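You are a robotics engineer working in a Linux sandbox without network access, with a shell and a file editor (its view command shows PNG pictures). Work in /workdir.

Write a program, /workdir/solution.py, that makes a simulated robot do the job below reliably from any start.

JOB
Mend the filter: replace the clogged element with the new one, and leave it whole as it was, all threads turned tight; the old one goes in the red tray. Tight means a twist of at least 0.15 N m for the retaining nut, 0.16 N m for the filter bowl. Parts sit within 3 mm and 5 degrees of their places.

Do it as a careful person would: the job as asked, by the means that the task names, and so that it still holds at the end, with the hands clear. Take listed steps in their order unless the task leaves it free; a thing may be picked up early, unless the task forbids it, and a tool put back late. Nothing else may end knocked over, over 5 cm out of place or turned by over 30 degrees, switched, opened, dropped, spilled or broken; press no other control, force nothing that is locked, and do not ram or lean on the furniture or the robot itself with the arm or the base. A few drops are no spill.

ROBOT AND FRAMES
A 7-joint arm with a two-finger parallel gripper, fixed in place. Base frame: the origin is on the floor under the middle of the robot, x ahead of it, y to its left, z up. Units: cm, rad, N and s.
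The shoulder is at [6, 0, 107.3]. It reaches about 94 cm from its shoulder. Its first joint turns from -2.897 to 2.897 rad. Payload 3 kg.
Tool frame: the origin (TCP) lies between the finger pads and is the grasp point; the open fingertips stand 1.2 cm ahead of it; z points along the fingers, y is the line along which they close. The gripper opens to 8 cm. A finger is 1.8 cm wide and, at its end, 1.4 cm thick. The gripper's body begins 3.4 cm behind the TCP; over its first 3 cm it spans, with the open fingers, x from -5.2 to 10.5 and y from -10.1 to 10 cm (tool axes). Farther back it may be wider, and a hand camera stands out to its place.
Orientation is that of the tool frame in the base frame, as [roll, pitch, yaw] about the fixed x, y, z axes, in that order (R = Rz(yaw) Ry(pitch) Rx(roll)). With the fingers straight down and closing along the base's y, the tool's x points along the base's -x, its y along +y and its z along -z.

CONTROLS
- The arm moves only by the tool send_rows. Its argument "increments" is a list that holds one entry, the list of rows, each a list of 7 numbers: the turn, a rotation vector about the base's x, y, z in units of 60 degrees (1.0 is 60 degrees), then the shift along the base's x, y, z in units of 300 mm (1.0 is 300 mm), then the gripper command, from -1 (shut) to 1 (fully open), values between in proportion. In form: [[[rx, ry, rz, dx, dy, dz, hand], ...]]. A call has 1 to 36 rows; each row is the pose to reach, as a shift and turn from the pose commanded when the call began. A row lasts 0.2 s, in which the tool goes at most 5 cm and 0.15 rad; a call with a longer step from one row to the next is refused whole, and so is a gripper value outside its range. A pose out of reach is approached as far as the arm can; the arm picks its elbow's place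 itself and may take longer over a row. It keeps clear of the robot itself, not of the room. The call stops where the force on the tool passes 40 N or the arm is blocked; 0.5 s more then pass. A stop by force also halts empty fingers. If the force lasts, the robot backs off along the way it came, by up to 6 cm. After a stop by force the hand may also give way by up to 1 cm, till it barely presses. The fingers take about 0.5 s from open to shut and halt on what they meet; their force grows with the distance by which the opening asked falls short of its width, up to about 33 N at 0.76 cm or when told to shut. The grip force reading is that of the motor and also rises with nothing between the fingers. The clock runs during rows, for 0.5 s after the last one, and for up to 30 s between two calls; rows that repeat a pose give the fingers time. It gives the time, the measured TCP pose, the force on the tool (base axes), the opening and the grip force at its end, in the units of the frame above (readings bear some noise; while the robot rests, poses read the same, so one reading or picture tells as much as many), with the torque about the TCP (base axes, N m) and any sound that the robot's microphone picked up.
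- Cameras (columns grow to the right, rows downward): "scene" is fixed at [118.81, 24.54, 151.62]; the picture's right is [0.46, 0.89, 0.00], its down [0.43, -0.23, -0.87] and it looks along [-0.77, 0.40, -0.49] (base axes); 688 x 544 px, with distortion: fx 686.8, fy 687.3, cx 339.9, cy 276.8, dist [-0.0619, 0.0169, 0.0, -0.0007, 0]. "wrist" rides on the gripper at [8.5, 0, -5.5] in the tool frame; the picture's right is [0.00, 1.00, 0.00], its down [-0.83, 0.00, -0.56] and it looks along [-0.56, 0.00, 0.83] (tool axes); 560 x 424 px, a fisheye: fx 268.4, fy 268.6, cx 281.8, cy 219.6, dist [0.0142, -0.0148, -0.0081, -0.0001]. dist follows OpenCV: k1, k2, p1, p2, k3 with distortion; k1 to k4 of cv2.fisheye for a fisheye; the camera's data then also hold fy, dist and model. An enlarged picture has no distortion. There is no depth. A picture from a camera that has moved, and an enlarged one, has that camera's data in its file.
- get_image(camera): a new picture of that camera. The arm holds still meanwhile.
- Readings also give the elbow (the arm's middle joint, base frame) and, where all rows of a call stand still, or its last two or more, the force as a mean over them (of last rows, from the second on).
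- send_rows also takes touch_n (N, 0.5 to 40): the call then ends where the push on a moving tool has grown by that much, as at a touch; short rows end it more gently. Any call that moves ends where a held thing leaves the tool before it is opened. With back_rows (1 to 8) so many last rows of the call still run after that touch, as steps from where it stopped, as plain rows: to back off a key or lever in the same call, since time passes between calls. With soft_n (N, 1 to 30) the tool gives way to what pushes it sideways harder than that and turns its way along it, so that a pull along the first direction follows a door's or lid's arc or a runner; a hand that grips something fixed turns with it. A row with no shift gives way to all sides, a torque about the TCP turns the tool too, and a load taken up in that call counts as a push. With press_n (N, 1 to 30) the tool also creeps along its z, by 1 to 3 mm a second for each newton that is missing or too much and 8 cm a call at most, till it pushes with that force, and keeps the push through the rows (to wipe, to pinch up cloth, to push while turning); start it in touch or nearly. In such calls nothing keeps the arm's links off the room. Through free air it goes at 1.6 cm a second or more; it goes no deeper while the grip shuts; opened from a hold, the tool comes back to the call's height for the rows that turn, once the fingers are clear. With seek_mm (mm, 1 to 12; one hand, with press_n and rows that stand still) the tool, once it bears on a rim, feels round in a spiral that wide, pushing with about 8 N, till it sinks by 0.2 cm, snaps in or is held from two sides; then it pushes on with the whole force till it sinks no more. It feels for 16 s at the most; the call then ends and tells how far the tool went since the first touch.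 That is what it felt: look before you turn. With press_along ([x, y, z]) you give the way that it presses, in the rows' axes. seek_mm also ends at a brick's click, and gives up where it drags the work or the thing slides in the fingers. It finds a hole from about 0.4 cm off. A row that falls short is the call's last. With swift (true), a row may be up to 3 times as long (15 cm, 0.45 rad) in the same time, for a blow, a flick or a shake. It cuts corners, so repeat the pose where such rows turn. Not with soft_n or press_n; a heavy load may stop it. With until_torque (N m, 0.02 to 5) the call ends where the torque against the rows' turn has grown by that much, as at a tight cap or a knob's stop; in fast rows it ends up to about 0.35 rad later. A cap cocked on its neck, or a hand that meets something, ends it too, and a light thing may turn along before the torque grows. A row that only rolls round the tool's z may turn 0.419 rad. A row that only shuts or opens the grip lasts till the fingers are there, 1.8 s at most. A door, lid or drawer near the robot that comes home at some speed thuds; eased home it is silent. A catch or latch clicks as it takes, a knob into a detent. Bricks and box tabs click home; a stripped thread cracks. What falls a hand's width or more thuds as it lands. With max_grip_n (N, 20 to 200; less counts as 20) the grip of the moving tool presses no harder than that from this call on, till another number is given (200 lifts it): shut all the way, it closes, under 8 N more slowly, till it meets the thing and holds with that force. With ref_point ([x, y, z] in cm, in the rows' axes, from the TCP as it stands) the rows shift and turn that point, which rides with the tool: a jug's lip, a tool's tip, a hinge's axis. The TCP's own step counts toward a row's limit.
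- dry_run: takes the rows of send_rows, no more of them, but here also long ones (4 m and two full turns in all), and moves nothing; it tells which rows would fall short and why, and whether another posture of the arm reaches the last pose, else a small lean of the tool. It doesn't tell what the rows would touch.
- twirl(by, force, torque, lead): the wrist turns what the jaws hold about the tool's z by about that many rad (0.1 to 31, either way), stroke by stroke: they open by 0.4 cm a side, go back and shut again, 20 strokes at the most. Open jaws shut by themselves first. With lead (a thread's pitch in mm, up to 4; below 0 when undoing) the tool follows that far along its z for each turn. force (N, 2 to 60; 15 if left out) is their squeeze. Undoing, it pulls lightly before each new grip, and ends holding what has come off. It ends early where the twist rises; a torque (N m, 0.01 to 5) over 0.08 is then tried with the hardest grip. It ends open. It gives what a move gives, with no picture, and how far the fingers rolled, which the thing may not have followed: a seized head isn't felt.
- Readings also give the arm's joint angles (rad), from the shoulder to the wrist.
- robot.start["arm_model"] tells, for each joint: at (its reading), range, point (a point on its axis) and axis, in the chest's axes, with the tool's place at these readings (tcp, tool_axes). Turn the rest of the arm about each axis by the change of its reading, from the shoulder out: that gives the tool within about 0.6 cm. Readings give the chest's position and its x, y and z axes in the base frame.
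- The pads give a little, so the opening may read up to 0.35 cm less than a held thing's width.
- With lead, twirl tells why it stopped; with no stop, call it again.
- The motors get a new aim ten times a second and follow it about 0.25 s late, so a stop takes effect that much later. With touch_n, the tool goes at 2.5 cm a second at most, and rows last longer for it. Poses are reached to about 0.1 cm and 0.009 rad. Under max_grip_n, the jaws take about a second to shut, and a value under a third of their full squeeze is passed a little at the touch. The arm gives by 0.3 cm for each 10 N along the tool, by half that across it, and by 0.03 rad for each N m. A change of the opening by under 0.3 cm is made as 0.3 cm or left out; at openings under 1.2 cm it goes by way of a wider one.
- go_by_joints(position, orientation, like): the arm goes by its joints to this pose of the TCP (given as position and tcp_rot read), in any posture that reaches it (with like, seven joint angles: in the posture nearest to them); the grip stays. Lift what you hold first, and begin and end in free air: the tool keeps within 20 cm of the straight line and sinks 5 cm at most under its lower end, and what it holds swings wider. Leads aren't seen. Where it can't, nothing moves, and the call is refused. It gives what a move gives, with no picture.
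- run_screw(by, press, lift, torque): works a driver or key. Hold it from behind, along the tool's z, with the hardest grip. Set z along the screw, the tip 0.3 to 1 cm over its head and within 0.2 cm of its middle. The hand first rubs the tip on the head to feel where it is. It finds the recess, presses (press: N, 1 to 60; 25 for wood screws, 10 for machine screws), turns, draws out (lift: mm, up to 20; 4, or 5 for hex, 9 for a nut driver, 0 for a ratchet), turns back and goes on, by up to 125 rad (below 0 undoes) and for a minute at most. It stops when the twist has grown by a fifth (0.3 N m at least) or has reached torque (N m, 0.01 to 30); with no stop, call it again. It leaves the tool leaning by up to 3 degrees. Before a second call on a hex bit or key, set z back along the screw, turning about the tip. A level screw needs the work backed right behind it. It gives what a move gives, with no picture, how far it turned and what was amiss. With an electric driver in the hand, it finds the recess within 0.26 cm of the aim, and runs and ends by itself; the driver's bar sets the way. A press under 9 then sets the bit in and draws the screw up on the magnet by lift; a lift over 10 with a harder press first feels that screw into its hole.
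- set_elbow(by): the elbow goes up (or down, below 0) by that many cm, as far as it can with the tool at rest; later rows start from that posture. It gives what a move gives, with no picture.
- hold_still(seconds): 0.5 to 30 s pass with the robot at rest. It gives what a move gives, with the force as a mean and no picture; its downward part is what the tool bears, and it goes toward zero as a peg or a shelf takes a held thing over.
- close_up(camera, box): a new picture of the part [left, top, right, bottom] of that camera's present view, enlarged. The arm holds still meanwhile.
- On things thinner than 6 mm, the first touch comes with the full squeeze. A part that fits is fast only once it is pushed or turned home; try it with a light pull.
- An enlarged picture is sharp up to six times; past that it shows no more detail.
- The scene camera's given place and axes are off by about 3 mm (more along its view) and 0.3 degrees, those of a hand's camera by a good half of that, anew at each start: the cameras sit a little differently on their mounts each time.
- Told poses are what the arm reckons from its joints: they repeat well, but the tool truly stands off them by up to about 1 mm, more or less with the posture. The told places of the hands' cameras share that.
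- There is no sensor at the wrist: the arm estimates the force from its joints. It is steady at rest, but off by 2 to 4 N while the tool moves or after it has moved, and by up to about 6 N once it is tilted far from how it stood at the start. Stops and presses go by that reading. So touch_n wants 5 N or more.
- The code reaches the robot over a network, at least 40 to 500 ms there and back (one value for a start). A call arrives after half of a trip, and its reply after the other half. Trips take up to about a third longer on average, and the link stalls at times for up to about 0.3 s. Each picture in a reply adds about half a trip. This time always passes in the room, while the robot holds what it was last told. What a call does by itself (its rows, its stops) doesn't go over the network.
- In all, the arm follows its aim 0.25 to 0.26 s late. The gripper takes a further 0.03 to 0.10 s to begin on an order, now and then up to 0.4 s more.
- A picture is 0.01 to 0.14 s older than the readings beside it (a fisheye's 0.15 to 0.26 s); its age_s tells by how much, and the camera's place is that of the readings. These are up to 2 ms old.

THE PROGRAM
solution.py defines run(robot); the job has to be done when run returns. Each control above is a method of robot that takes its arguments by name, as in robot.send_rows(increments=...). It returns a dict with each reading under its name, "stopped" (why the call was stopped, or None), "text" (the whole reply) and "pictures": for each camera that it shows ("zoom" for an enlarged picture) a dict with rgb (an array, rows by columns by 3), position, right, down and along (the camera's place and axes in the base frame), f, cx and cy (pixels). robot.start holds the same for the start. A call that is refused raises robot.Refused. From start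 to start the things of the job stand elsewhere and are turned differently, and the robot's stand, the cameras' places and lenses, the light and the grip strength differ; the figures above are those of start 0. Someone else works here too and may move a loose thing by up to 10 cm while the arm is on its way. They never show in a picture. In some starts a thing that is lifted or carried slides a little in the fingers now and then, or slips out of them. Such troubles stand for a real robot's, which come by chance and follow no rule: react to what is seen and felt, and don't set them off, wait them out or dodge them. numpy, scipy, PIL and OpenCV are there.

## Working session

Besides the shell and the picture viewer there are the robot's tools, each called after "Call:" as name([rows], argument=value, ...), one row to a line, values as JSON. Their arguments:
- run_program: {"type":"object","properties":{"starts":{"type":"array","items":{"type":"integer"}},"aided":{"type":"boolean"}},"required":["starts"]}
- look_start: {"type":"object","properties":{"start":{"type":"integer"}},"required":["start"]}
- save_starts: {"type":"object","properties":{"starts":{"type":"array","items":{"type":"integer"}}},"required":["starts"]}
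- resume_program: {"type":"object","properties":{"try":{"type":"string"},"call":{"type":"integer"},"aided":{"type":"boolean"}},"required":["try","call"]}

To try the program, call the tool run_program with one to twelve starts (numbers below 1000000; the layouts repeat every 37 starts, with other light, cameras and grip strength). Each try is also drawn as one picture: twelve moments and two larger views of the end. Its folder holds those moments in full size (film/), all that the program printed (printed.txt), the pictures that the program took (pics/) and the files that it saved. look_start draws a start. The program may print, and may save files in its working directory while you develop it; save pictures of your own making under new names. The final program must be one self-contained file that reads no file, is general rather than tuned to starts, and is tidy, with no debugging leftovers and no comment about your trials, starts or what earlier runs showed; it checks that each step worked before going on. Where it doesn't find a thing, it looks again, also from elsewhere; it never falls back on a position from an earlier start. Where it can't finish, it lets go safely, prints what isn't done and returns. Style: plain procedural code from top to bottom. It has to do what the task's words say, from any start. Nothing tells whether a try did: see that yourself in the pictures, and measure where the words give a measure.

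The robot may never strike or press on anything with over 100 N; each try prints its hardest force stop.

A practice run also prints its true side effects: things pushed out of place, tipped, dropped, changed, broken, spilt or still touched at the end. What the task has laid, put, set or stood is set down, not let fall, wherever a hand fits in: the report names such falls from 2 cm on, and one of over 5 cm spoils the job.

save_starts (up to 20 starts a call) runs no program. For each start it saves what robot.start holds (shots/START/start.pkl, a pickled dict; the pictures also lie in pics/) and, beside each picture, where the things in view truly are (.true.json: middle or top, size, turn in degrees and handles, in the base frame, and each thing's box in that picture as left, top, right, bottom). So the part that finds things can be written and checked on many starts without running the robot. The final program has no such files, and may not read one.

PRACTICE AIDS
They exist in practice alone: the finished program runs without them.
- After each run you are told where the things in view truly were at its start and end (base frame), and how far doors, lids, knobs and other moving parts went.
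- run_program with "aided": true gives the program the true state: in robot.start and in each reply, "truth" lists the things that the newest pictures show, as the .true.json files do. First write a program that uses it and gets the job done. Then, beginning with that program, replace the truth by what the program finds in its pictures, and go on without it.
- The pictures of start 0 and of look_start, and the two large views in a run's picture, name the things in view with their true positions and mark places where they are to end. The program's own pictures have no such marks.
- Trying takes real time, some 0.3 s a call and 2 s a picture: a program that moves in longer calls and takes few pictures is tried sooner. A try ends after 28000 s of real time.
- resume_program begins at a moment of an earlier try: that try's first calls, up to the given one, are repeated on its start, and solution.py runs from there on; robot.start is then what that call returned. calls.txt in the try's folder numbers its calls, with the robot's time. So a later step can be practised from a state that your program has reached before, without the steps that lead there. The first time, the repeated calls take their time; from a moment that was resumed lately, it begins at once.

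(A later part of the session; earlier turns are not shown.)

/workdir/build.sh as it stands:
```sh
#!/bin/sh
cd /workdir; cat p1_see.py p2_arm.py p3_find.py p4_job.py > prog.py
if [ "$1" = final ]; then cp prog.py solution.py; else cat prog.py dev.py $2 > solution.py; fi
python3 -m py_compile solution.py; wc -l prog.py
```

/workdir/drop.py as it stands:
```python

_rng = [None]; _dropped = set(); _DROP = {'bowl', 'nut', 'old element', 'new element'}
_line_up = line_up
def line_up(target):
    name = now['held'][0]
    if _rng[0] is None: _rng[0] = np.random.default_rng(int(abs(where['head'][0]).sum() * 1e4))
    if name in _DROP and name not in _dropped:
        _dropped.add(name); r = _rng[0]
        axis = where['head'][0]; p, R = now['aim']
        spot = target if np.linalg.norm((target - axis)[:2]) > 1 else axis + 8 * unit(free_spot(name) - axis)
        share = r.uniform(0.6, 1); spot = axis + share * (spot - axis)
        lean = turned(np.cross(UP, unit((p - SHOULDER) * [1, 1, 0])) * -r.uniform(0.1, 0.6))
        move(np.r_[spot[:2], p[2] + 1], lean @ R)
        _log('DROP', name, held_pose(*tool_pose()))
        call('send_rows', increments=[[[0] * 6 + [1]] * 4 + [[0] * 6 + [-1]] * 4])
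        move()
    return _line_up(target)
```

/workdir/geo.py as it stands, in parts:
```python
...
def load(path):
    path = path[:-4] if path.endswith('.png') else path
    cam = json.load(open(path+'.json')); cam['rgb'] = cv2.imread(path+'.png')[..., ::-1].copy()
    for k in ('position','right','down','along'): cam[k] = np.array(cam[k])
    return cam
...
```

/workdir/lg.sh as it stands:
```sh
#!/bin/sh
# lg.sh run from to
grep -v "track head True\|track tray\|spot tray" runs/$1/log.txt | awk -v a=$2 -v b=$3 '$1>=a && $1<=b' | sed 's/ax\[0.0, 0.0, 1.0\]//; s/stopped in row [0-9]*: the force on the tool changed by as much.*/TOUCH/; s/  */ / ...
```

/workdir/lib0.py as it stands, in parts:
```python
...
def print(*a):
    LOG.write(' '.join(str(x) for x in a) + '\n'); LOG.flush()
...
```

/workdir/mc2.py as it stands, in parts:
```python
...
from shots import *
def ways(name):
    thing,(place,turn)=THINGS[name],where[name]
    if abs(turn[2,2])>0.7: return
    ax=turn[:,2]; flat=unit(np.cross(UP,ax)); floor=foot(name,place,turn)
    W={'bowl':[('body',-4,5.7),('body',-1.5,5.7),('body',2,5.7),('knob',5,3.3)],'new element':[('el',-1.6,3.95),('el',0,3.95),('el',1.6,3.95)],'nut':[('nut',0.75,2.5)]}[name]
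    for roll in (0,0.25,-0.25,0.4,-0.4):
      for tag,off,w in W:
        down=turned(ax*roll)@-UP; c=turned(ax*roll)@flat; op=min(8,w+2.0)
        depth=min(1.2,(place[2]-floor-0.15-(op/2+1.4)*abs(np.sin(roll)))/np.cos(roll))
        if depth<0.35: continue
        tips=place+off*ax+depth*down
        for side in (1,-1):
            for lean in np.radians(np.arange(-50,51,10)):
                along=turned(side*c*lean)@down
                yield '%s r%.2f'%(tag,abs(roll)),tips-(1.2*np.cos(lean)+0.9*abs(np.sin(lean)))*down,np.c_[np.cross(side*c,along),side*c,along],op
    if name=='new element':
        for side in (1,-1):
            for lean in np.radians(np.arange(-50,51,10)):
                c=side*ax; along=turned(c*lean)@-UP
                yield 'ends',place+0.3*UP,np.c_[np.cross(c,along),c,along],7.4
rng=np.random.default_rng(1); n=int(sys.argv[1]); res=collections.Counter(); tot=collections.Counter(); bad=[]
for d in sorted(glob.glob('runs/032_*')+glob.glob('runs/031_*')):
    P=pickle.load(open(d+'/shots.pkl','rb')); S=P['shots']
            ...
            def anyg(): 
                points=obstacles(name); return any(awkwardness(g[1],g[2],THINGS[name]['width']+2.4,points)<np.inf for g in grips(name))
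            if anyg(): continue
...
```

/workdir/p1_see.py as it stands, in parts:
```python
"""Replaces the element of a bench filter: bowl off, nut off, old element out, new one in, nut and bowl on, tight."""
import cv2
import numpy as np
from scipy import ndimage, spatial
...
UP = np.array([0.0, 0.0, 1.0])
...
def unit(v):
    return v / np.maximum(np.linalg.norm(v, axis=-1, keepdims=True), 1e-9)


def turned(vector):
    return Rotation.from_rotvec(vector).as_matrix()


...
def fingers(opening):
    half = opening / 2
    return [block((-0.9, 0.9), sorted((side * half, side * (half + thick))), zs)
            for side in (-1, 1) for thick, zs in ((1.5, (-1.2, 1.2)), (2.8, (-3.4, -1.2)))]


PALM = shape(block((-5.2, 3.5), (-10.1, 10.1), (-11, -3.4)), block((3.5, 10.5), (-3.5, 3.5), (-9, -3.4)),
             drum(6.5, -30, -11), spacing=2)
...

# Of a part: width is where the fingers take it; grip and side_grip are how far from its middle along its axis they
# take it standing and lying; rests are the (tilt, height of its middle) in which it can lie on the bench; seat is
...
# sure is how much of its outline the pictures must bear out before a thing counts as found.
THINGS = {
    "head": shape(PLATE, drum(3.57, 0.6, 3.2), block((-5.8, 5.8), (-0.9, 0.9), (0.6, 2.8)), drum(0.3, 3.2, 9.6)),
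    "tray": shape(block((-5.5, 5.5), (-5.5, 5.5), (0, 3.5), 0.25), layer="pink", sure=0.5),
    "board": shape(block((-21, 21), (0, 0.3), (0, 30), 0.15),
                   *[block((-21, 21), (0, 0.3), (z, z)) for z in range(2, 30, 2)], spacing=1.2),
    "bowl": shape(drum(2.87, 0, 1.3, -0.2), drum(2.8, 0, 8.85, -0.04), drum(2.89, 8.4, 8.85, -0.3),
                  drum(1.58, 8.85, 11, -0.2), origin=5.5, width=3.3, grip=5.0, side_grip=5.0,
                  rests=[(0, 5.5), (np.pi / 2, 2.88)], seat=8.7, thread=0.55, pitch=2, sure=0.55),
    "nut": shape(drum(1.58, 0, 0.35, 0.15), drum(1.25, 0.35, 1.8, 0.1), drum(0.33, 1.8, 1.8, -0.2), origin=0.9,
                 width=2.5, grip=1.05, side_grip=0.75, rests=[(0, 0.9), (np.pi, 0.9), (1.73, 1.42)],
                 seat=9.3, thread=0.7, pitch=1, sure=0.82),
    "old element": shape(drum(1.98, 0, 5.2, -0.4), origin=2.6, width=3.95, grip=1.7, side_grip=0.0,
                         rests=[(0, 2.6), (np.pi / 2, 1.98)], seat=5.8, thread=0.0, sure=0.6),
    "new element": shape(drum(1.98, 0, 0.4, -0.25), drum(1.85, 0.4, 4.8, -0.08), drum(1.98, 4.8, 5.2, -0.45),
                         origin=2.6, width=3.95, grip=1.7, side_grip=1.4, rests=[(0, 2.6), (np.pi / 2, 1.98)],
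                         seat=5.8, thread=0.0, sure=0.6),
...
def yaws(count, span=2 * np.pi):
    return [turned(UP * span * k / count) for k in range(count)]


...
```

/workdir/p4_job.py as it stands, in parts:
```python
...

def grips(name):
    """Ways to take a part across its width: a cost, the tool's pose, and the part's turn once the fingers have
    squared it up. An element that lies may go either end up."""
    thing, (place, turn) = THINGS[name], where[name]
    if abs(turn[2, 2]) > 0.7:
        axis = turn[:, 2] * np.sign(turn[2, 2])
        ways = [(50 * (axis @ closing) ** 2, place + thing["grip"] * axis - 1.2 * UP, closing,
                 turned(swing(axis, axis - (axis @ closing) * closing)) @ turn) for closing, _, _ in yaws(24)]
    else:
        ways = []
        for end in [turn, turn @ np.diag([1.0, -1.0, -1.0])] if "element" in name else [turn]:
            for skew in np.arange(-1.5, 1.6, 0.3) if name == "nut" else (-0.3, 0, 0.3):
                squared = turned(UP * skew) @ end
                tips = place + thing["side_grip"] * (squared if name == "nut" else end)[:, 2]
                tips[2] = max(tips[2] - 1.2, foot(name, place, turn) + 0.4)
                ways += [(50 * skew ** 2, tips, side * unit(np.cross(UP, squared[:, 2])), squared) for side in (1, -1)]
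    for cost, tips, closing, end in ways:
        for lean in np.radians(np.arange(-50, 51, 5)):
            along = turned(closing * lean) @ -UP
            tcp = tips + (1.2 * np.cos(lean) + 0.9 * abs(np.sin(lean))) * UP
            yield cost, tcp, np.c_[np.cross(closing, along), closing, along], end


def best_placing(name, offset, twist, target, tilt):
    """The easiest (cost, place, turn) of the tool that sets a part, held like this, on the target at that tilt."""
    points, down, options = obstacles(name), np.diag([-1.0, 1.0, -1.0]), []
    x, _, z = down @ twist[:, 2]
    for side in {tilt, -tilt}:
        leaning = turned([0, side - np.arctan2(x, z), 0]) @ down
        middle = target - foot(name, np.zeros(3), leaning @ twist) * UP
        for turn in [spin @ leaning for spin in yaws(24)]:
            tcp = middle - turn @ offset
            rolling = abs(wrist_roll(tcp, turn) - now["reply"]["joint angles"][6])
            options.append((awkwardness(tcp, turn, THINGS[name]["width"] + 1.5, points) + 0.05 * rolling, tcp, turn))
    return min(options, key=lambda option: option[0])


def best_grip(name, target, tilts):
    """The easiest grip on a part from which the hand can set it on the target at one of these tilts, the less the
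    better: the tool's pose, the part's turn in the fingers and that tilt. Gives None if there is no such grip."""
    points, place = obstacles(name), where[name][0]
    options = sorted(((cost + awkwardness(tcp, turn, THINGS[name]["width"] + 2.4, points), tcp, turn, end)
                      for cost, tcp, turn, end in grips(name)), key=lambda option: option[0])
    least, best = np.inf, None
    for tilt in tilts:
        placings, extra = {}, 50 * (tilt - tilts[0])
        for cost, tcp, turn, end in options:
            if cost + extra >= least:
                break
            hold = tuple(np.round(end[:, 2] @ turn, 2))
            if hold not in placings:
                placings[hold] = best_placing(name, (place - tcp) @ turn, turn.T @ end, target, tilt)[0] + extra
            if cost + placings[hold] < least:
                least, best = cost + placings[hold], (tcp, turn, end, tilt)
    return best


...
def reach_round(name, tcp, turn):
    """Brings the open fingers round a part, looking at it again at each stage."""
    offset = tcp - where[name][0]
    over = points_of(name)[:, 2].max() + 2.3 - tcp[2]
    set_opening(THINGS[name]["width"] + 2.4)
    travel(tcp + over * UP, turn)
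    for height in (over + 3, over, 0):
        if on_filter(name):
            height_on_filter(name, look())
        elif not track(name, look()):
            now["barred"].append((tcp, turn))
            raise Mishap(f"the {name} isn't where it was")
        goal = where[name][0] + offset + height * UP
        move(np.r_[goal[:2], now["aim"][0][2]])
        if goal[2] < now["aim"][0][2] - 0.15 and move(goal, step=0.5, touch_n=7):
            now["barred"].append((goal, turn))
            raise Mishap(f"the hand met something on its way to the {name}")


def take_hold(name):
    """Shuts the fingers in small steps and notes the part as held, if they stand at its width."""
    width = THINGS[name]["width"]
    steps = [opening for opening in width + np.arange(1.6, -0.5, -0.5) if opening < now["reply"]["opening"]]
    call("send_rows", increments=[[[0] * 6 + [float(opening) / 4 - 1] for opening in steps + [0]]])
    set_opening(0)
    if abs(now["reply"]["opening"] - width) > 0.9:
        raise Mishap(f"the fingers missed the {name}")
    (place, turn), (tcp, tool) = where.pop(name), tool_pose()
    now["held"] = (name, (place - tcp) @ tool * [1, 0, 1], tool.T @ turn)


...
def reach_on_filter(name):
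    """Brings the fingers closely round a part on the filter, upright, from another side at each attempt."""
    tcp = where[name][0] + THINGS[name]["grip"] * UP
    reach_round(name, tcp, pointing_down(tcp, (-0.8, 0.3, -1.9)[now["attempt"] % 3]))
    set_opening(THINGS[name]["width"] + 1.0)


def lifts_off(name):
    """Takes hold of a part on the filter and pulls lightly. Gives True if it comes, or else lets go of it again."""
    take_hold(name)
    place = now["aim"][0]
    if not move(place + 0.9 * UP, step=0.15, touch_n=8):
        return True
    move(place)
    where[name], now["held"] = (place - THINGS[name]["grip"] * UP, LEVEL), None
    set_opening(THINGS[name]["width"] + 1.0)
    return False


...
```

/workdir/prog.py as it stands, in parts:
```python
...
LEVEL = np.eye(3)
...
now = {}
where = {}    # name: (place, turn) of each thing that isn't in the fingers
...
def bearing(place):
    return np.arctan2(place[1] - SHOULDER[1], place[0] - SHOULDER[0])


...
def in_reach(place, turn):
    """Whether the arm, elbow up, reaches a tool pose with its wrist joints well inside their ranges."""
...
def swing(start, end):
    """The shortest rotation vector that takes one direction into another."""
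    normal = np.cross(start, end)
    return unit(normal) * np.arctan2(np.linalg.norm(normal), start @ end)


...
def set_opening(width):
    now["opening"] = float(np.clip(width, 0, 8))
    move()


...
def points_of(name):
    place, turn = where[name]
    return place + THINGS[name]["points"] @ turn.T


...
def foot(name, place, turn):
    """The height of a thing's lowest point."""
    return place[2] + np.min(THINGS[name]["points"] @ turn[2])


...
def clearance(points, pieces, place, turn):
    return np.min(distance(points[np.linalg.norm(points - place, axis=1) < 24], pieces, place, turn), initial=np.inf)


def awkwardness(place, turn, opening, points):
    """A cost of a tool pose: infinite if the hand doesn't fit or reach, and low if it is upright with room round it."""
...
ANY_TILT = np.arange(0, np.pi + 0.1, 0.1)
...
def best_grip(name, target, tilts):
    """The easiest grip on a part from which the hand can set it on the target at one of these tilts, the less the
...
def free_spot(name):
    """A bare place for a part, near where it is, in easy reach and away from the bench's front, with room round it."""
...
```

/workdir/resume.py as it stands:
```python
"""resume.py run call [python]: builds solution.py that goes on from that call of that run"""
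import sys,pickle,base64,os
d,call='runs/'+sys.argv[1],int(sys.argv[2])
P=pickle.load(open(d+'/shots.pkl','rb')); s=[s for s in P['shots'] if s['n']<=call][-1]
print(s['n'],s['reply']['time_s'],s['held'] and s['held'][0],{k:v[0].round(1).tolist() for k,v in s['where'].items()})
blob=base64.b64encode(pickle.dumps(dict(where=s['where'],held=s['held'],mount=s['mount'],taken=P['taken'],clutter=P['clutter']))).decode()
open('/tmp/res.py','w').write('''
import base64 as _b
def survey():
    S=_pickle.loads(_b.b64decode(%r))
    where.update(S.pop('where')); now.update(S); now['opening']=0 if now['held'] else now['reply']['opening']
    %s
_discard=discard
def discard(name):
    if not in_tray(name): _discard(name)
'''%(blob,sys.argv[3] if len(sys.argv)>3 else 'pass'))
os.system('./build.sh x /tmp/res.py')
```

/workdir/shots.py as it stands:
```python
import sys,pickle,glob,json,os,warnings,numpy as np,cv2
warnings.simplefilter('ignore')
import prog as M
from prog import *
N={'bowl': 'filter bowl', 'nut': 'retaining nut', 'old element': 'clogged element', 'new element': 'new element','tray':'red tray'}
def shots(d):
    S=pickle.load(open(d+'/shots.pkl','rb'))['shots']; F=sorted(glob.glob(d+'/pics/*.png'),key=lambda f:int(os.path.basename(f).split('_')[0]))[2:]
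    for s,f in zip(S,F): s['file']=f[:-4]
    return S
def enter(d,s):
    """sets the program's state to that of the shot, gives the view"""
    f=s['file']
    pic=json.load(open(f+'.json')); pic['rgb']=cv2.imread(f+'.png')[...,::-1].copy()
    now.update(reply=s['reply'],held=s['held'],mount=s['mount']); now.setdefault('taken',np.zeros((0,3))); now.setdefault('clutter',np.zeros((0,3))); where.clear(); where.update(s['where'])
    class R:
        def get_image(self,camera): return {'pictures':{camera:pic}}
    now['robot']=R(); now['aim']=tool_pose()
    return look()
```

```bash
cd /workdir && cp prog.py bak/prog_033_final.py && for f in p1_see p2_arm p3_find p4_job; do cp $f.py bak/${f}_033.py; done && python3 - <<'E'
def sub(f,a,b):
    s=open(f).read(); assert s.count(a)==1,(f,a,s.count(a)); open(f,'w').write(s.replace(a,b))
f='p1_see.py'
s=open(f).read(); i=s.index('# Of a part: width'); j=s.index('THINGS = {')
open(f,'w').write(s[:i]+'''# Of a part: grip is how far over its middle the fingers take it standing; widths gives the places along its axis
# where they can take it lying, the best first, and how wide it is there; rests are the (tilt, height of its middle)
# in which it can lie on the bench; seat is the height of its middle over the bench when fitted; thread is how much
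# higher it sits before it is screwed down; sure is how much of its outline must show before it counts as found.
'''+s[j:])
sub(f,'''origin=5.5, width=3.3, grip=5.0, side_grip=5.0,
''','''origin=5.5, grip=5.0, widths={5.0: 3.3, 2.0: 5.7, -1.0: 5.7, -4.0: 5.7},
''')
sub(f,'width=2.5, grip=1.05, side_grip=0.75,','grip=1.05, widths={0.75: 2.5},')
sub(f,'origin=2.6, width=3.95, grip=1.7, side_grip=0.0,','origin=2.6, grip=1.7, widths={0.0: 3.95, 1.4: 3.95},')
sub(f,'origin=2.6, width=3.95, grip=1.7, side_grip=1.4,','origin=2.6, grip=1.7, widths={1.4: 3.95, 0.0: 3.95},')
f='p4_job.py'
s=open(f).read(); i=s.index('def grips(name):'); j=s.index('def best_placing')
open(f,'w').write(s[:i]+'''def width_at(name, offset, turn):
    """How wide a part with that turn is between the fingers, with the TCP at that offset from its middle."""
    widths = THINGS[name]["widths"]
    return widths[min(widths, key=lambda along: abs(along - offset @ turn[:, 2]))]


def standing_grips(name):
    """Ways to take a part that stands, from any side: a cost, where the fingertips go, the line along which they
    close, the way they point before any lean, and the part's turn once they have squared it up."""
    place, turn = where[name]
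    axis = turn[:, 2] * np.sign(turn[2, 2])
    for closing, _, _ in yaws(24):
        yield (50 * (axis @ closing) ** 2, place + THINGS[name]["grip"] * axis - 1.2 * UP, closing, -UP,
               turned(swing(axis, axis - (axis @ closing) * closing)) @ turn)


def lying_grips(name):
    """The same for a part that lies: across it, also a little askew or rolled. An element may go either end up."""
    place, turn = where[name]
    ends = [turn, turn @ np.diag([1.0, -1.0, -1.0])] if "element" in name else [turn]
    skews = np.arange(-1.5, 1.6, 0.3) if name == "nut" else (-0.3, 0, 0.3)
    floor = foot(name, place, turn)
    for rank, (along, width) in enumerate(THINGS[name]["widths"].items()):
        for end, skew, roll in itertools.product(ends, skews, (0, -0.25, 0.25)):
            squared = turned(UP * skew) @ end
            middle = place + along * (squared if name == "nut" else end)[:, 2]
            depth = min(1.2, 3.5 - width / 2, middle[2] - floor - 0.4 - (width / 2 + 2.2) * abs(roll))
            across = unit(np.cross(UP, squared[:, 2]))
            closing, down = np.array([across, -UP]) @ turned(np.cross(across, UP) * roll).T
            for side in (1, -1) if depth > 0.4 or not roll else ():
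                yield 50 * skew ** 2 + 20 * abs(roll) + 2 * min(rank, 1), middle + depth * down, side * closing, down, squared


def grips(name):
    """Ways to take a part that keep the palm off it: a cost, the tool's pose, and the part's turn in the fingers."""
    points = points_of(name)
    for cost, tips, closing, down, end in (standing_grips if abs(where[name][1][2, 2]) > 0.7 else lying_grips)(name):
        for lean in np.radians(np.arange(-50, 51, 5)):
            along = turned(closing * lean) @ down
            tcp = tips - (1.2 * np.cos(lean) + 0.9 * abs(np.sin(lean))) * down
            turn = np.c_[np.cross(closing, along), closing, along]
            if in_reach(tcp, turn) and clearance(points, PALM["pieces"], tcp, turn) > 0.2:
                yield cost, tcp, turn, end


'''+s[j:])
sub(f,'''awkwardness(tcp, turn, THINGS[name]["width"] + 1.5, points) + 0.05 * rolling, tcp, turn))''','''awkwardness(tcp, turn, opening, points) + 0.05 * rolling, tcp, turn))''')
sub(f,'''    x, _, z = down @ twist[:, 2]
''','''    (x, _, z), opening = down @ twist[:, 2], width_at(name, -offset, twist) + 1.5
''')
sub(f,'''awkwardness(tcp, turn, THINGS[name]["width"] + 2.4, points), tcp, turn, end)''','''awkwardness(tcp, turn, width_at(name, tcp - place, end) + 2.4, points), tcp, turn, end)''')
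sub(f,'''            hold = tuple(np.round(end[:, 2] @ turn, 2))
''','''            hold = (*np.round(end[:, 2] @ turn, 2), round((tcp - place) @ end[:, 2]))
''')
sub(f,'''    set_opening(THINGS[name]["width"] + 2.4)
''','''    set_opening(width_at(name, offset, where[name][1]) + 2.4)
''')
sub(f,'''    width = THINGS[name]["width"]
''','''    width = width_at(name, now["aim"][0] - where[name][0], where[name][1])
''')
sub(f,'''% 3]))
    set_opening(THINGS[name]["width"] + 1.0)''','''% 3]))
    set_opening(now["opening"] - 1.4)''')
sub(f,'''LEVEL), None
    set_opening(THINGS[name]["width"] + 1.0)''','''LEVEL), None
    set_opening(now["reply"]["opening"] + 1.0)''')
sub('p1_see.py','import cv2\n','import itertools\n\nimport cv2\n')
E
grep -n '"width"' p*.py; ./build.sh; awk 'length>120 {print FILENAME":"FNR": "$0}' prog.py
python3 - <<'E'
s=open('/workdir/mc2.py').read()
i=s.index('def ways'); j=s.index('rng=')
s=s[:i]+'def ways(name): return []\n'+s[j:]
s=s.replace("THINGS[name]['width']+2.4","width_at(name,g[1]-p,g[3])+2.4")
open('/workdir/mc3.py','w').write(s)
E
time python3 mc3.py 24
```

```text
prog.py:779:            options.append((awkwardness(tcp, turn, THINGS[name]["width"] + 1.5, points) + 0.05 * rolling, tcp, turn))
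prog.py:787:    options = sorted(((cost + awkwardness(tcp, turn, THINGS[name]["width"] + 2.4, points), tcp, turn, end)
prog.py:822:    set_opening(THINGS[name]["width"] + 2.4)
prog.py:839:    width = THINGS[name]["width"]
prog.py:973:    set_opening(THINGS[name]["width"] + 1.0)
prog.py:984:    set_opening(THINGS[name]["width"] + 1.0)
1162 prog.py
prog.py:778:                 yield 50 * skew ** 2 + 20 * abs(roll) + 2 * min(rank, 1), middle + depth * down, side * closing, down, squared
('bowl', 0) 261 {}
('bowl', 1.6) 219 {'-> (filter bare)': 5, '-> None': 1, 'none after make_room': 6, 'none now': 6}
('new element', 0) 262 {'-> None': 1, 'none after make_room': 1, 'none now': 20}
('new element', 1.6) 218 {'-> (tray gone)': 2, '-> None': 8, 'none after make_room': 10, 'none now': 33}
('nut', 0) 147 {'-> (filter bare)': 7, '-> (tray gone)': 1, '-> None': 13, 'none after make_room': 21, 'none now': 38}
('nut', 1.7) 169 {'-> (filter bare)': 6, '-> (tray gone)': 4, '-> None': 26, 'none after make_room': 36, 'none now': 60}
('nut', 3.1) 164 {'-> (filter bare)': 8, '-> (tray gone)': 2, '-> None': 17, 'none after make_room': 27, 'none now': 54}
real	2m47.518s
user	2m47.543s
sys	0m0.060s
```

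```bash
cd /workdir && grep -c '"width"' prog.py; cat > mc4.py <<'E'
"""least tilt reachable in one grip for a part lying on a free spot, by its yaw against the way to the robot"""
import sys,pickle,glob,time,collections
from shots import *
res=collections.defaultdict(list); T=[]
for d in sorted(glob.glob('runs/032_*'))[::2]:
    P=pickle.load(open(d+'/shots.pkl','rb')); S=P['shots']
    name=sys.argv[1].replace('_',' ')
    s=[s for s in S if s['held'] and s['held'][0]==name][-1]
    now.update(reply=s['reply'],held=None,taken=P['taken'],clutter=P['clutter'],barred=[])
    thing=THINGS[name]; tilt,h=thing['rests'][-1]
    for k in range(8):
        where.clear(); where.update(s['where']); where[name]=(where['head'][0]+8*where['head'][1][:,0],LEVEL)
        p=free_spot(name)+h*UP; R=turned(UP*(bearing(p)+np.pi+k*np.pi/4))@turned([0,tilt,0]); where[name]=(p,R)
        ok=ANY_TILT<0.9*np.arctan2(thing['pieces'][0]['radius'],thing['origin'])
        t=time.time(); g=best_grip(name,free_spot(name),ANY_TILT[ok|((ANY_TILT>1.5)&(ANY_TILT<tilt+0.1))]); T.append(time.time()-t)
        res[k*45].append(g and round(float(g[3]),1))
for k,v in res.items(): print(k,v)
print('cpu',np.percentile(T,[50,100]).round(1))
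E
(python3 mc4.py bowl > v/b.txt & python3 mc4.py nut > v/n.txt; wait); echo bowl; cat v/b.txt; echo nut; cat v/n.txt
```

```text
0
bowl
0 [0.0, 0.0, 0.0, 0.0, 0.0, 0.0]
45 [0.0, 0.0, 0.0, 0.0, 0.0, 0.0]
90 [0.0, 0.0, 0.0, 0.0, 0.0, 0.0]
135 [0.0, 0.0, 0.0, 0.0, 0.0, 0.0]
180 [0.0, 0.2, 0.1, 0.0, 0.0, 0.1]
225 [0.1, 0.2, 0.0, 0.1, 0.0, 0.0]
270 [0.0, 0.1, 0.0, 0.0, 0.0, 0.0]
315 [0.0, 0.0, 0.0, 0.0, 0.1, 0.0]
cpu [1.1 2.5]
nut
0 [0.5, 0.5, 0.5, 0.9, 0.7, 0.5]
45 [0.5, 0.5, 0.5, 0.5, 0.8, 0.5]
90 [0.5, 0.5, 0.5, 0.5, 0.5, 0.5]
135 [0.7, 0.7, 0.5, 0.7, 1.6, 0.7]
180 [0.8, 0.8, 0.8, 0.9, 1.6, 0.8]
225 [0.7, 0.7, 0.9, 0.5, 1.6, 0.7]
270 [0.7, 0.7, 0.7, 0.5, 0.8, 0.6]
315 [0.6, 0.5, 0.5, 0.6, 0.8, 0.5]
cpu [0.6 1.3]
```

```bash
cd /workdir && python3 - <<'E'
def sub(f,a,b):
    s=open(f).read(); assert s.count(a)==1,(f,a,s.count(a)); open(f,'w').write(s.replace(a,b))
sub('p4_job.py','''            for side in (1, -1) if depth > 0.4 or not roll else ():
                yield 50 * skew ** 2 + 20 * abs(roll) + 2 * min(rank, 1), middle + depth * down, side * closing, down, squared
''','''            cost = 50 * skew ** 2 + 20 * abs(roll) + 2 * min(rank, 1)
            if depth > 0.4 or not roll:
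                yield from ((cost, middle + depth * down, side * closing, down, squared) for side in (1, -1))
''')
E
grep -n "twirl" runs/034_start44/calls.txt | tail -3; sed -n '262,275p' runs/034_start44/calls.txt | tr '\n' ';'; python3 resume.py 031_start44 260 "now['held']=None; now['opening']=now['reply']['opening']; where['nut']=(where['head'][0]+9.3*UP,LEVEL); where['new element']=(where['head'][0]+5.8*UP,LEVEL); find('bowl',np.array([30,74,74.])); persist(screw_on,'bowl'); raise Trouble('test end')"
```

```text
265:265 841.3 s twirl
281:281 867.6 s twirl
282:282 878.6 s twirl
262 814.1 s send_rows;263 816.0 s send_rows;264 817.2 s send_rows;265 841.3 s twirl;266 842.5 s send_rows;267 843.8 s send_rows;268 844.0 s get_image;269 845.3 s send_rows;270 846.4 s send_rows;271 848.0 s send_rows;272 848.2 s get_image;273 849.4 s send_rows;274 849.5 s get_image;275 850.7 s send_rows;1163 prog.py
251 742.8 None {'head': [19.7, 73.2, 74.0], 'board': [20.6, 91.2, 74.0], 'tray': [4.5, 75.1, 74.0], 'bowl': [33.7, 70.2, 79.5], 'old element': [4.6, 75.3, 77.0], 'new element': [19.7, 73.2, 79.8], 'nut': [19.7, 73.2, 83.3]}
```

Call:
resume_program(try="034_start44", call=284, aided=true)

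```text
start 44: the program ran to its end; ended at 1312 s after 165 calls; force stops 0; side effects: none; picture: runs/035_start44/film.png
truly, at the start (base frame, cm): new element middle [44.8, 69.3, 76.6], turned 30.0 degrees; retaining nut middle [19.7, 73.0, 83.3], turned 0.0 degrees; filter bowl middle [19.7, 73.0, 82.7], turned 0.0 degrees; clogged element middle [19.7, 73.0, 79.8], turned 0.0 degrees; red tray top [4.7, 75.0, 74.4], turned 180.0 degrees
truly, at the end (base frame, cm): new element middle [19.8, 73.0, 79.8], turned 45.0 degrees; retaining nut middle [19.7, 73.0, 83.3], turned -140.0 degrees; filter bowl middle [19.7, 73.0, 82.7], turned 142.0 degrees; clogged element middle [4.8, 75.1, 77.0], turned 15.0 degrees; red tray top [4.7, 75.0, 74.4], turned 180.0 degrees; waste tray middle [4.7, 75.0, 75.7], turned 0.0 degrees; lens clip middle [-10.5, 62.0, 74.9], turned 0.0 degrees; clamp ring middle [-6.0, 77.0, 74.4], turned 180.0 degrees; long scan lens middle [-11.5, 69.5, 75.3], turned 0.0 degrees; leaflet middle [21.0, 100.2, 87.3], turned -3.0 degrees; rotor nut middle [-6.0, 85.0, 74.8], turned 0.0 degrees; lens clip middle [-16.5, 62.0, 74.9], turned 0.0 degrees
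truly, parts that move: air supply lever turns from 0 (shut) to 90 (open) degrees: 0 at the start, 0 to 0 on the way, 0 at the end
Trying again, as the bowl slipped out of the fingers.
Stopped, as test end. Not done: take the bowl off; take the nut off; put the old element in the tray; put the new element on; screw the nut tight; screw the bowl tight; check that the old element is still in the tray.
```

```bash
cd /workdir && ./lg.sh 035_start44 0 1130 150 | grep -v "track bowl True" | head -44
```

```text
 881.1 > find bowl [30.0,74.0,74.0]
 895.5 spot bowl (0.98 [30.66,76.85,76.81] ax[-0.42,0.91,-0.01]) true [30.7,76.6,76.9] tilt 90 yaw -155.0
 895.5 > screw_on bowl
 895.5 > put_on bowl
 895.5 > stand_up bowl
 895.5 free spot bowl [36.68,69.17,74.0]
 895.5 grip [32.35,73.22,77.58] ax[-0.17,0.19,-0.97] roll -1.16 tilt 1.60
 936.2 reached bowl [32.39,73.26,77.54]
 939.8 hold None 5.80 28.40
 939.8 > put_aside
 939.8 free spot bowl [36.68,69.17,74.0]
 943.9 held bowl ([-3.7,0.01,1.51] ax[-0.96,-0.0,0.27]) score 0.86 ([36.67,69.18,81.62] ax[-0.48,0.83,0.27]) true [36.7,69.3,81.3] tilt 76 yaw -160.0
 949.0 * send_rows (38.56 65.77 77.69) op 5.68 F (-1.60 1.50 -2.30) T -0.08 q3 0.6 q7 -1.2 el 117 TOUCH
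 949.0 lower gap 0.07
 951.5 > find bowl [36.68,69.17,74.0]
 968.4 spot bowl (0.92 [36.86,69.69,76.84] ax[-0.49,0.87,-0.01]) true [36.9,69.4,76.9] tilt 90 yaw -151.0
 968.4 free spot bowl [36.68,69.17,74.0]
 968.4 grip [34.4,74.05,76.8] ax[0.0,0.0,-1.0] roll -0.88 tilt 0.10
1010.7 reached bowl [34.26,73.97,76.86]
1014.0 hold None 3.25 28.20
1014.0 > put_aside
1014.0 free spot bowl [36.68,69.17,74.0]
1016.1 * send_rows (34.27 73.97 83.81) op 0.00 F (-1.20 1.70 -1.20) T 0.01 q3 0.4 q7 -0.7 el 112 stopped in row 5: the held thing left the tool; the c
1016.1 ! put_aside Mishap('the bowl slipped out of the fingers')
1016.1 ! stand_up Mishap('the bowl slipped out of the fingers')
1016.1 ! put_on Mishap('the bowl slipped out of the fingers')
1016.1 ! screw_on Mishap('the bowl slipped out of the fingers')
1016.1 > recover bowl
1018.6 > find bowl [36.77,69.57,83.79]
1033.8 spot bowl (0.92 [34.11,67.91,76.76] ax[-0.49,0.87,-0.01]) true [34.2,67.6,76.9] tilt 90 yaw -151.0
1033.8 > screw_on bowl
1033.8 > put_on bowl
1033.8 > stand_up bowl
1033.8 free spot bowl [36.68,69.17,74.0]
1033.8 grip [33.13,69.65,77.55] ax[0.31,-0.29,-0.91] roll -1.12 tilt 0.20
1077.2 reached bowl [33.13,69.48,77.57]
1080.4 hold None 5.77 25.80
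1080.4 > put_aside
1080.4 free spot bowl [36.68,69.17,74.0]
1085.8 held bowl ([2.08,0.01,1.96] ax[-0.91,0.0,-0.41]) score 0.62 ([36.76,69.04,82.54] ax[-0.14,0.14,0.98]) true [36.7,68.7,82.4] tilt 11 yaw 141.0
1092.4 * send_rows (36.88 68.98 82.95) op 5.77 F (-1.20 1.50 1.00) T 0.03 q3 1.0 q7 -1.6 el 110 TOUCH
1092.4 lower gap 0.16
1095.3 > find bowl [36.68,69.17,74.0]
1111.8 spot bowl (0.83 [36.94,67.99,79.48] ax[-0.0,-0.01,1.0]) true [37.0,67.7,79.5] tilt 0 yaw 143.0
```

```bash
cd /workdir && ./build.sh x drop.py
```

```text
1163 prog.py
```

Call:
run_program(starts=[75,80,84,92,97,104], aided=true)

```text
start 75: the program ran to its end; ended at 465 s after 144 calls; force stops 0; side effects: none; picture: runs/036_start75/film.png
truly, at the start (base frame, cm): new element middle [34.2, 62.1, 76.6], turned -8.0 degrees; retaining nut middle [12.5, 62.4, 83.3], turned -45.0 degrees; filter bowl middle [12.5, 62.4, 82.7], turned -45.0 degrees; clogged element middle [12.5, 62.4, 79.8], turned -45.0 degrees; red tray top [3.3, 74.5, 74.4], turned 135.0 degrees; air supply lever middle [42.6, 48.0, 81.7], turned to 0.0 degrees (shut 0.0, open 90.0); hose plug middle [31.6, 34.0, 74.7], turned -133.0 degrees; hose plug middle [37.1, 39.5, 74.7], turned -133.0 degrees; hose plug middle [36.1, 35.1, 74.7], turned -133.0 degrees; hose plug middle [30.5, 29.6, 74.7], turned -133.0 degrees; hose plug middle [41.6, 40.6, 74.7], turned -133.0 degrees
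truly, at the end (base frame, cm): new element middle [34.2, 62.1, 76.6], turned -8.0 degrees; retaining nut middle [28.9, 58.1, 75.4], turned 16.0 degrees; filter bowl middle [27.8, 69.1, 79.5], turned -12.0 degrees; clogged element middle [12.5, 62.4, 79.8], turned -45.0 degrees; red tray top [3.3, 74.5, 74.4], turned 135.0 degrees; air supply lever middle [42.6, 48.0, 81.7], turned to 0.0 degrees (shut 0.0, open 90.0); waste tray middle [3.3, 74.5, 75.7], turned -45.0 degrees; leaflet middle [24.0, 88.3, 87.3], turned -43.0 degrees
truly, parts that move: air supply lever turns from 0 (shut) to 90 (open) degrees: 0 at the start, 0 to 0 on the way, 0 at the end
Trying again, as the bowl slipped out of the fingers.
Trying again, as the nut slipped out of the fingers.
Trying again, as a pose was out of the arm's reach.
Trying again, as a pose was out of the arm's reach.
Trying again, as a pose was out of the arm's reach.
Trying again, as a pose was out of the arm's reach.
Trying again, as a pose was out of the arm's reach.
Stopped, as a pose was out of the arm's reach. Not done: take the nut off; put the old element in the tray; put the new element on; screw the nut tight; screw the bowl tight; check that the old element is still in the tray.
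The hand isn't clear, as a pose was out of the arm's reach.

start 80: the program ran to its end; ended at 848 s after 243 calls; force stops 0; side effects: filter bowl on the floor; picture: runs/036_start80/film.png
truly, at the start (base frame, cm): new element middle [39.8, 68.8, 76.6], turned 131.0 degrees; retaining nut middle [19.7, 78.0, 83.3], turned 0.0 degrees; filter bowl middle [19.7, 78.0, 82.7], turned 0.0 degrees; clogged element middle [19.7, 78.0, 79.8], turned 0.0 degrees; red tray top [4.7, 80.0, 74.4], turned 180.0 degrees
truly, at the end (base frame, cm): new element middle [39.8, 68.8, 76.6], turned 131.0 degrees; retaining nut middle [19.7, 78.0, 83.3], turned 0.0 degrees; filter bowl middle [24.0, 45.9, 2.9], turned 3.0 degrees; clogged element middle [19.7, 78.0, 79.8], turned 0.0 degrees; red tray top [4.3, 80.4, 74.4], turned 179.0 degrees; lens clip middle [-16.5, 67.0, 74.9], turned 0.0 degrees; lens clip middle [-10.5, 67.0, 74.9], turned 0.0 degrees; long scan lens middle [-11.5, 74.5, 75.3], turned 0.0 degrees; polygon mirror middle [-14.5, 82.0, 74.6], turned 0.0 degrees; clamp ring middle [-6.0, 82.0, 74.4], turned 180.0 degrees; waste tray middle [4.3, 80.4, 75.7], turned -1.0 degrees; scan head plate middle [-38.0, 80.0, 77.0], turned 0.0 degrees; beam sensor middle [-14.5, 90.0, 75.5], turned 0.0 degrees; rotor nut middle [-6.0, 90.0, 74.8], turned 0.0 degrees
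truly, parts that move: air supply lever turns from 0 (shut) to 90 (open) degrees: 0 at the start, 0 to 0 on the way, 0 at the end
Trying again, as the bowl slipped out of the fingers.
Trying again, as the bowl slipped out of the fingers.
Trying again, as the bowl isn't to be seen on the filter.
Stopped, as the bowl isn't to be found. Not done: take the bowl off; take the nut off; put the old element in the tray; put the new element on; screw the nut tight; screw the bowl tight; check that the old element is still in the tray.

start 84: the program ran to its end; ended at 2120 s after 900 calls; force stops 0; side effects: none; picture: runs/036_start84/film.png
truly, at the start (base frame, cm): new element middle [35.7, 58.5, 76.6], turned 5.0 degrees; retaining nut middle [29.7, 68.0, 83.3], turned 0.0 degrees; filter bowl middle [29.7, 68.0, 82.7], turned 0.0 degrees; clogged element middle [29.7, 68.0, 79.8], turned 0.0 degrees; red tray top [14.7, 70.0, 74.4], turned 180.0 degrees
truly, at the end (base frame, cm): new element middle [29.7, 68.0, 79.8], turned -125.0 degrees; retaining nut middle [29.7, 68.0, 83.3], turned 170.0 degrees; filter bowl middle [29.7, 68.0, 82.7], turned 158.0 degrees; clogged element middle [13.8, 70.7, 77.0], turned 178.0 degrees; red tray top [13.4, 70.9, 74.4], turned 176.0 degrees; waste tray middle [13.4, 70.9, 75.7], turned -4.0 degrees; lens clip middle [-0.5, 57.0, 74.9], turned 0.0 degrees; long scan lens middle [-1.5, 64.5, 75.3], turned 0.0 degrees; clamp ring middle [4.0, 72.0, 74.4], turned 180.0 degrees; lens clip middle [-6.5, 57.0, 74.9], turned 0.0 degrees; rotor nut middle [4.0, 80.0, 74.8], turned 0.0 degrees; polygon mirror middle [-4.5, 72.0, 74.6], turned 0.0 degrees; beam sensor middle [-4.5, 80.0, 75.5],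 turned 0.0 degrees; leaflet middle [23.0, 94.5, 87.3], turned -3.0 degrees
truly, parts that move: air supply lever turns from 0 (shut) to 90 (open) degrees: 0 at the start, 0 to 0 on the way, 0 at the end
Trying again, as the bowl slipped out of the fingers.
Trying again, as the bowl slipped out of the fingers.
Trying again, as the nut slipped out of the fingers.
Trying again, as the old element slipped out of the fingers.
Trying again, as the new element slipped out of the fingers.
Trying again, as the hand met something on its way to the new element.
Trying again, as something is in the way of the new element.
Trying again, as the nut doesn't stand up.
Trying again, as the nut doesn't stand up.
Trying again, as the nut doesn't stand up.
Trying again, as the bowl slipped out of the fingers.
The filter is mended: new element in, nut and bowl tight, old element in the tray.

start 92: the program ran to its end; ended at 1001 s after 415 calls; force stops 0; side effects: none; picture: runs/036_start92/film.png
truly, at the start (base frame, cm): new element middle [37.1, 76.3, 76.6], turned 108.0 degrees; retaining nut middle [24.7, 73.0, 83.3], turned 0.0 degrees; filter bowl middle [24.7, 73.0, 82.7], turned 0.0 degrees; clogged element middle [24.7, 73.0, 79.8], turned 0.0 degrees; red tray top [9.7, 75.0, 74.4], turned 180.0 degrees; lens clip middle [-11.5, 62.0, 74.9], turned 0.0 degrees; lens clip middle [-5.5, 62.0, 74.9], turned 0.0 degrees; long scan lens middle [-6.5, 69.5, 75.3], turned 0.0 degrees; polygon mirror middle [-9.5, 77.0, 74.6], turned 0.0 degrees
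truly, at the end (base frame, cm): new element middle [24.8, 73.0, 79.8], turned 82.0 degrees; retaining nut middle [13.3, 68.3, 75.4], turned -5.0 degrees; filter bowl middle [38.7, 62.9, 76.9], turned -29.0 degrees; clogged element middle [9.3, 75.3, 77.0], turned 0.0 degrees; red tray top [9.2, 75.7, 74.4], turned 178.0 degrees; waste tray middle [9.2, 75.7, 75.7], turned -2.0 degrees; lens clip middle [-5.5, 62.0, 74.9], turned 0.0 degrees; long scan lens middle [-6.5, 69.5, 75.3], turned 0.0 degrees; clamp ring middle [-1.0, 77.0, 74.4], turned 180.0 degrees; lens clip middle [-11.5, 62.0, 74.9], turned 0.0 degrees; rotor nut middle [-1.0, 85.0, 74.8], turned 0.0 degrees; polygon mirror middle [-9.5, 77.0, 74.6], turned 0.0 degrees; beam sensor middle [-9.5, 85.0, 75.5], turned 0.0 degrees
truly, parts that move: air supply lever turns from 0 (shut) to 90 (open) degrees: 0 at the start, 0 to 0 on the way, 0 at the end
Trying again, as the bowl slipped out of the fingers.
Trying again, as the nut slipped out of the fingers.
Trying again, as the old element slipped out of the fingers.
Trying again, as the new element slipped out of the fingers.
Trying again, as the new element isn't where it was.
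Trying again, as the hand met something on its way to the nut.
Trying again, as the hand met something on its way to the nut.
Trying again, as the hand met something on its way to the nut.
Trying again, as the hand met something on its way to the nut.
Trying again, as the hand met something on its way to the nut.
Stopped, as the hand met something on its way to the nut. Not done: screw the nut tight; screw the bowl tight; check that the old element is still in the tray.

start 97: the program ran to its end; ended at 1261 s after 466 calls; force stops 0; side effects: element old was dropped, not set down; picture: runs/036_start97/film.png
truly, at the start (base frame, cm): new element middle [56.0, 63.2, 76.6], turned 109.0 degrees; retaining nut middle [29.7, 73.0, 83.3], turned 0.0 degrees; filter bowl middle [29.7, 73.0, 82.7], turned 0.0 degrees; clogged element middle [29.7, 73.0, 79.8], turned 0.0 degrees; red tray top [14.7, 75.0, 74.4], turned 180.0 degrees
truly, at the end (base frame, cm): new element middle [56.0, 63.2, 76.6], turned 109.0 degrees; retaining nut middle [6.1, 65.9, 74.9], turned -127.0 degrees; filter bowl middle [48.7, 73.5, 76.9], turned -28.0 degrees; clogged element middle [12.1, 77.4, 76.4], turned 90.0 degrees; red tray top [14.7, 75.0, 74.4], turned -180.0 degrees; lens clip middle [-0.5, 62.0, 74.9], turned 0.0 degrees; waste tray middle [14.7, 75.0, 75.7], turned 0.0 degrees; long scan lens middle [-1.5, 69.5, 75.3], turned 0.0 degrees; lens clip middle [-6.5, 62.0, 74.9], turned 0.0 degrees; clamp ring middle [4.0, 77.0, 74.4], turned 180.0 degrees; polygon mirror middle [-4.5, 77.0, 74.6], turned 0.0 degrees; rotor nut middle [4.0, 85.0, 74.8], turned 0.0 degrees; beam sensor middle [-4.5, 85.0, 75.5], turned 0.0 degrees
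truly, parts that move: air supply lever turns from 0 (shut) to 90 (open) degrees: 0 at the start, 0 to 0 on the way, 0 at the end
Trying again, as the bowl slipped out of the fingers.
Trying again, as the nut slipped out of the fingers.
Trying again, as the old element slipped out of the fingers.
Trying again, as the hand had no room to take the old element.
Trying again, as the old element isn't where it was.
Trying again, as the hand had no room to take the old element.
Trying again, as the nut isn't where it was.
Trying again, as the nut isn't where it was.
Trying again, as the old element isn't where it was.
Trying again, as the old element isn't where it was.
Trying again, as the old element isn't where it was.
Trying again, as the old element isn't where it was.
Stopped, as the old element isn't where it was. Not done: put the old element in the tray; put the new element on; screw the nut tight; screw the bowl tight; check that the old element is still in the tray.

start 104: the program ran to its end; ended at 1418 s after 552 calls; force stops 0; side effects: element old was dropped, not set down; picture: runs/036_start104/film.png
truly, at the start (base frame, cm): new element middle [56.8, 45.8, 76.6], turned 46.0 degrees; retaining nut middle [48.0, 50.3, 83.3], turned -90.0 degrees; filter bowl middle [48.0, 50.3, 82.7], turned -90.0 degrees; clogged element middle [48.0, 50.3, 79.8], turned -90.0 degrees; red tray top [50.0, 65.3, 74.4], turned 90.0 degrees; air supply lever middle [59.0, 18.8, 81.7], turned to 0.0 degrees (shut 0.0, open 90.0); hose plug middle [37.5, 14.3, 74.7], turned -178.0 degrees; hose plug middle [45.3, 14.3, 74.7], turned -178.0 degrees; hose plug middle [41.4, 16.7, 74.7], turned -178.0 degrees; hose plug middle [49.2, 16.7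, 74.7], turned -178.0 degrees; hose plug middle [53.1, 14.3, 74.7], turned -178.0 degrees
truly, at the end (base frame, cm): new element middle [48.0, 50.3, 79.8], turned 25.0 degrees; retaining nut middle [48.0, 50.3, 83.3], turned -115.0 degrees; filter bowl middle [48.0, 50.3, 82.7], turned -156.0 degrees; clogged element middle [50.1, 65.3, 77.0], turned -149.0 degrees; red tray top [50.1, 65.3, 74.4], turned 90.0 degrees; waste tray middle [50.1, 65.3, 75.7], turned -90.0 degrees; leaflet middle [73.6, 56.1, 87.3], turned -87.0 degrees; clamp ring middle [52.0, 76.0, 74.4], turned 90.0 degrees; lens clip middle [37.0, 80.5, 74.9], turned -90.0 degrees; long scan lens middle [44.5, 81.5, 75.3], turned -90.0 degrees; rotor nut middle [60.0, 76.0, 74.8], turned -90.0 degrees; air supply lever middle [59.0, 18.8, 81.7], turned to 0.0 degrees (shut 0.0, open 90.0)
truly, parts that move: air supply lever turns from 0 (shut) to 90 (open) degrees: 0 at the start, 0 to 0 on the way, 0 at the end
Trying again, as the bowl slipped out of the fingers.
Trying again, as the nut slipped out of the fingers.
Trying again, as the old element slipped out of the fingers.
Trying again, as the new element slipped out of the fingers.
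Trying again, as the new element slipped out of the fingers.
Trying again, as the bowl slipped out of the fingers.
The filter is mended: new element in, nut and bowl tight, old element in the tray.
```

```bash
cd /workdir; echo == 75; ./lg.sh 036_start75 425 470 230 | grep -v "^ *[0-9.]* *!" | head -12; echo == 80; ./lg.sh 036_start80 180 420 150 | grep -E "DROP|spot|grip|free|left the|height|held|hold|!" | head -26
```

```text
== 75
 433.7 DROP nut ([22.56,52.44,86.37] ax[-0.18,-0.5,0.85])
 436.6 * send_rows (22.36 51.93 87.28) op 0.00 F (1.40 -1.20 0.30) T 0.08 q3 -0.9 q7 0.1 el 133 heard: thud
 437.6 > recover nut
 440.2 > find nut [22.58,52.42,86.36]
 443.0 * send_rows (22.37 51.84 103.89) op 1.50 F (1.80 -0.30 0.00) T 0.22 q3 -0.7 q7 2.0 el 137 out of reach,approached as far as the arm can: row 3 (row 3: joint 5,6 at its end (1 is at the shoulder); short by 0.2 cm and 0.105 r
 443.0 > recover nut
 445.0 > find nut [12.62,62.53,73.99]
 446.8 * send_rows (22.31 51.93 104.12) op 3.00 F (1.90 -1.10 -0.10) T 0.18 q3 -0.7 q7 2.0 el 137 out of reach,approached as far as the arm can: row 1 (row 1: joint 5,6 at its end (1 is at the shoulder); short by 0.6 cm and 0.087 
 446.8 > recover nut
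 449.0 > find nut [12.62,62.53,73.99]
 449.8 * send_rows (22.02 51.99 103.92) op 4.50 F (1.30 -0.70 -0.30) T 0.20 q3 -0.7 q7 2.1 el 137 out of reach,approached as far as the arm can: row 1 (row 1: joint 5,6,7 at its end (1 is at the shoulder); short by 0.4 cm and 0.05
 449.8 > recover nut
== 80
 190.8 spot bowl (0.82 [19.73,78.06,83.38] ax[-0.0,-0.01,1.0]) true [19.7,78.0,83.3] tilt 0 yaw 142.0
 195.1 height bowl 0.59 0.95 true [19.7,78.0,83.3] tilt 0 yaw 142.0
 196.5 height bowl 0.60 0.94 true [19.7,78.0,83.3] tilt 0 yaw 142.0
 197.9 height bowl 0.60 0.94 true [19.7,78.0,83.3] tilt 0 yaw 142.0
 205.1 hold None 3.28 43.10
 207.3 free spot bowl [5.72,68.05,74.0]
 214.3 DROP bowl ([10.81,72.93,91.81] ax[-0.0,-0.27,0.96])
 218.4 ! put_aside Mishap('the bowl slipped out of the fingers')
 218.4 ! take_off Mishap('the bowl slipped out of the fingers')
 235.6 spot bowl (0.38 [1.98,81.16,77.32] ax[0.02,1.0,-0.04]) true [24.0,45.9,2.9] tilt 90 yaw 3.0
 272.6 spot bowl (0.42 [19.96,97.43,77.95] ax[-0.95,0.32,-0.06]) true [24.0,45.9,2.9] tilt 90 yaw 3.0
 308.4 spot bowl (0.38 [20.33,97.21,78.13] ax[0.97,-0.21,-0.11]) true [24.0,45.9,2.9] tilt 90 yaw 3.0
 326.9 spot bowl (0.46 [20.91,97.98,76.94] ax[0.97,-0.25,-0.01]) true [24.0,45.9,2.9] tilt 90 yaw 3.0
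 362.1 spot bowl (0.42 [19.47,98.18,77.17] ax[-0.96,0.29,-0.01]) true [24.0,45.9,2.9] tilt 90 yaw 3.0
 380.5 spot bowl (0.34 [4.57,76.71,76.8] ax[-0.99,-0.0,-0.11]) true [24.0,45.9,2.9] tilt 90 yaw 3.0
 416.7 spot bowl (0.36 [1.91,81.13,76.76] ax[0.09,0.99,0.12]) true [24.0,45.9,2.9] tilt 90 yaw 3.0
```

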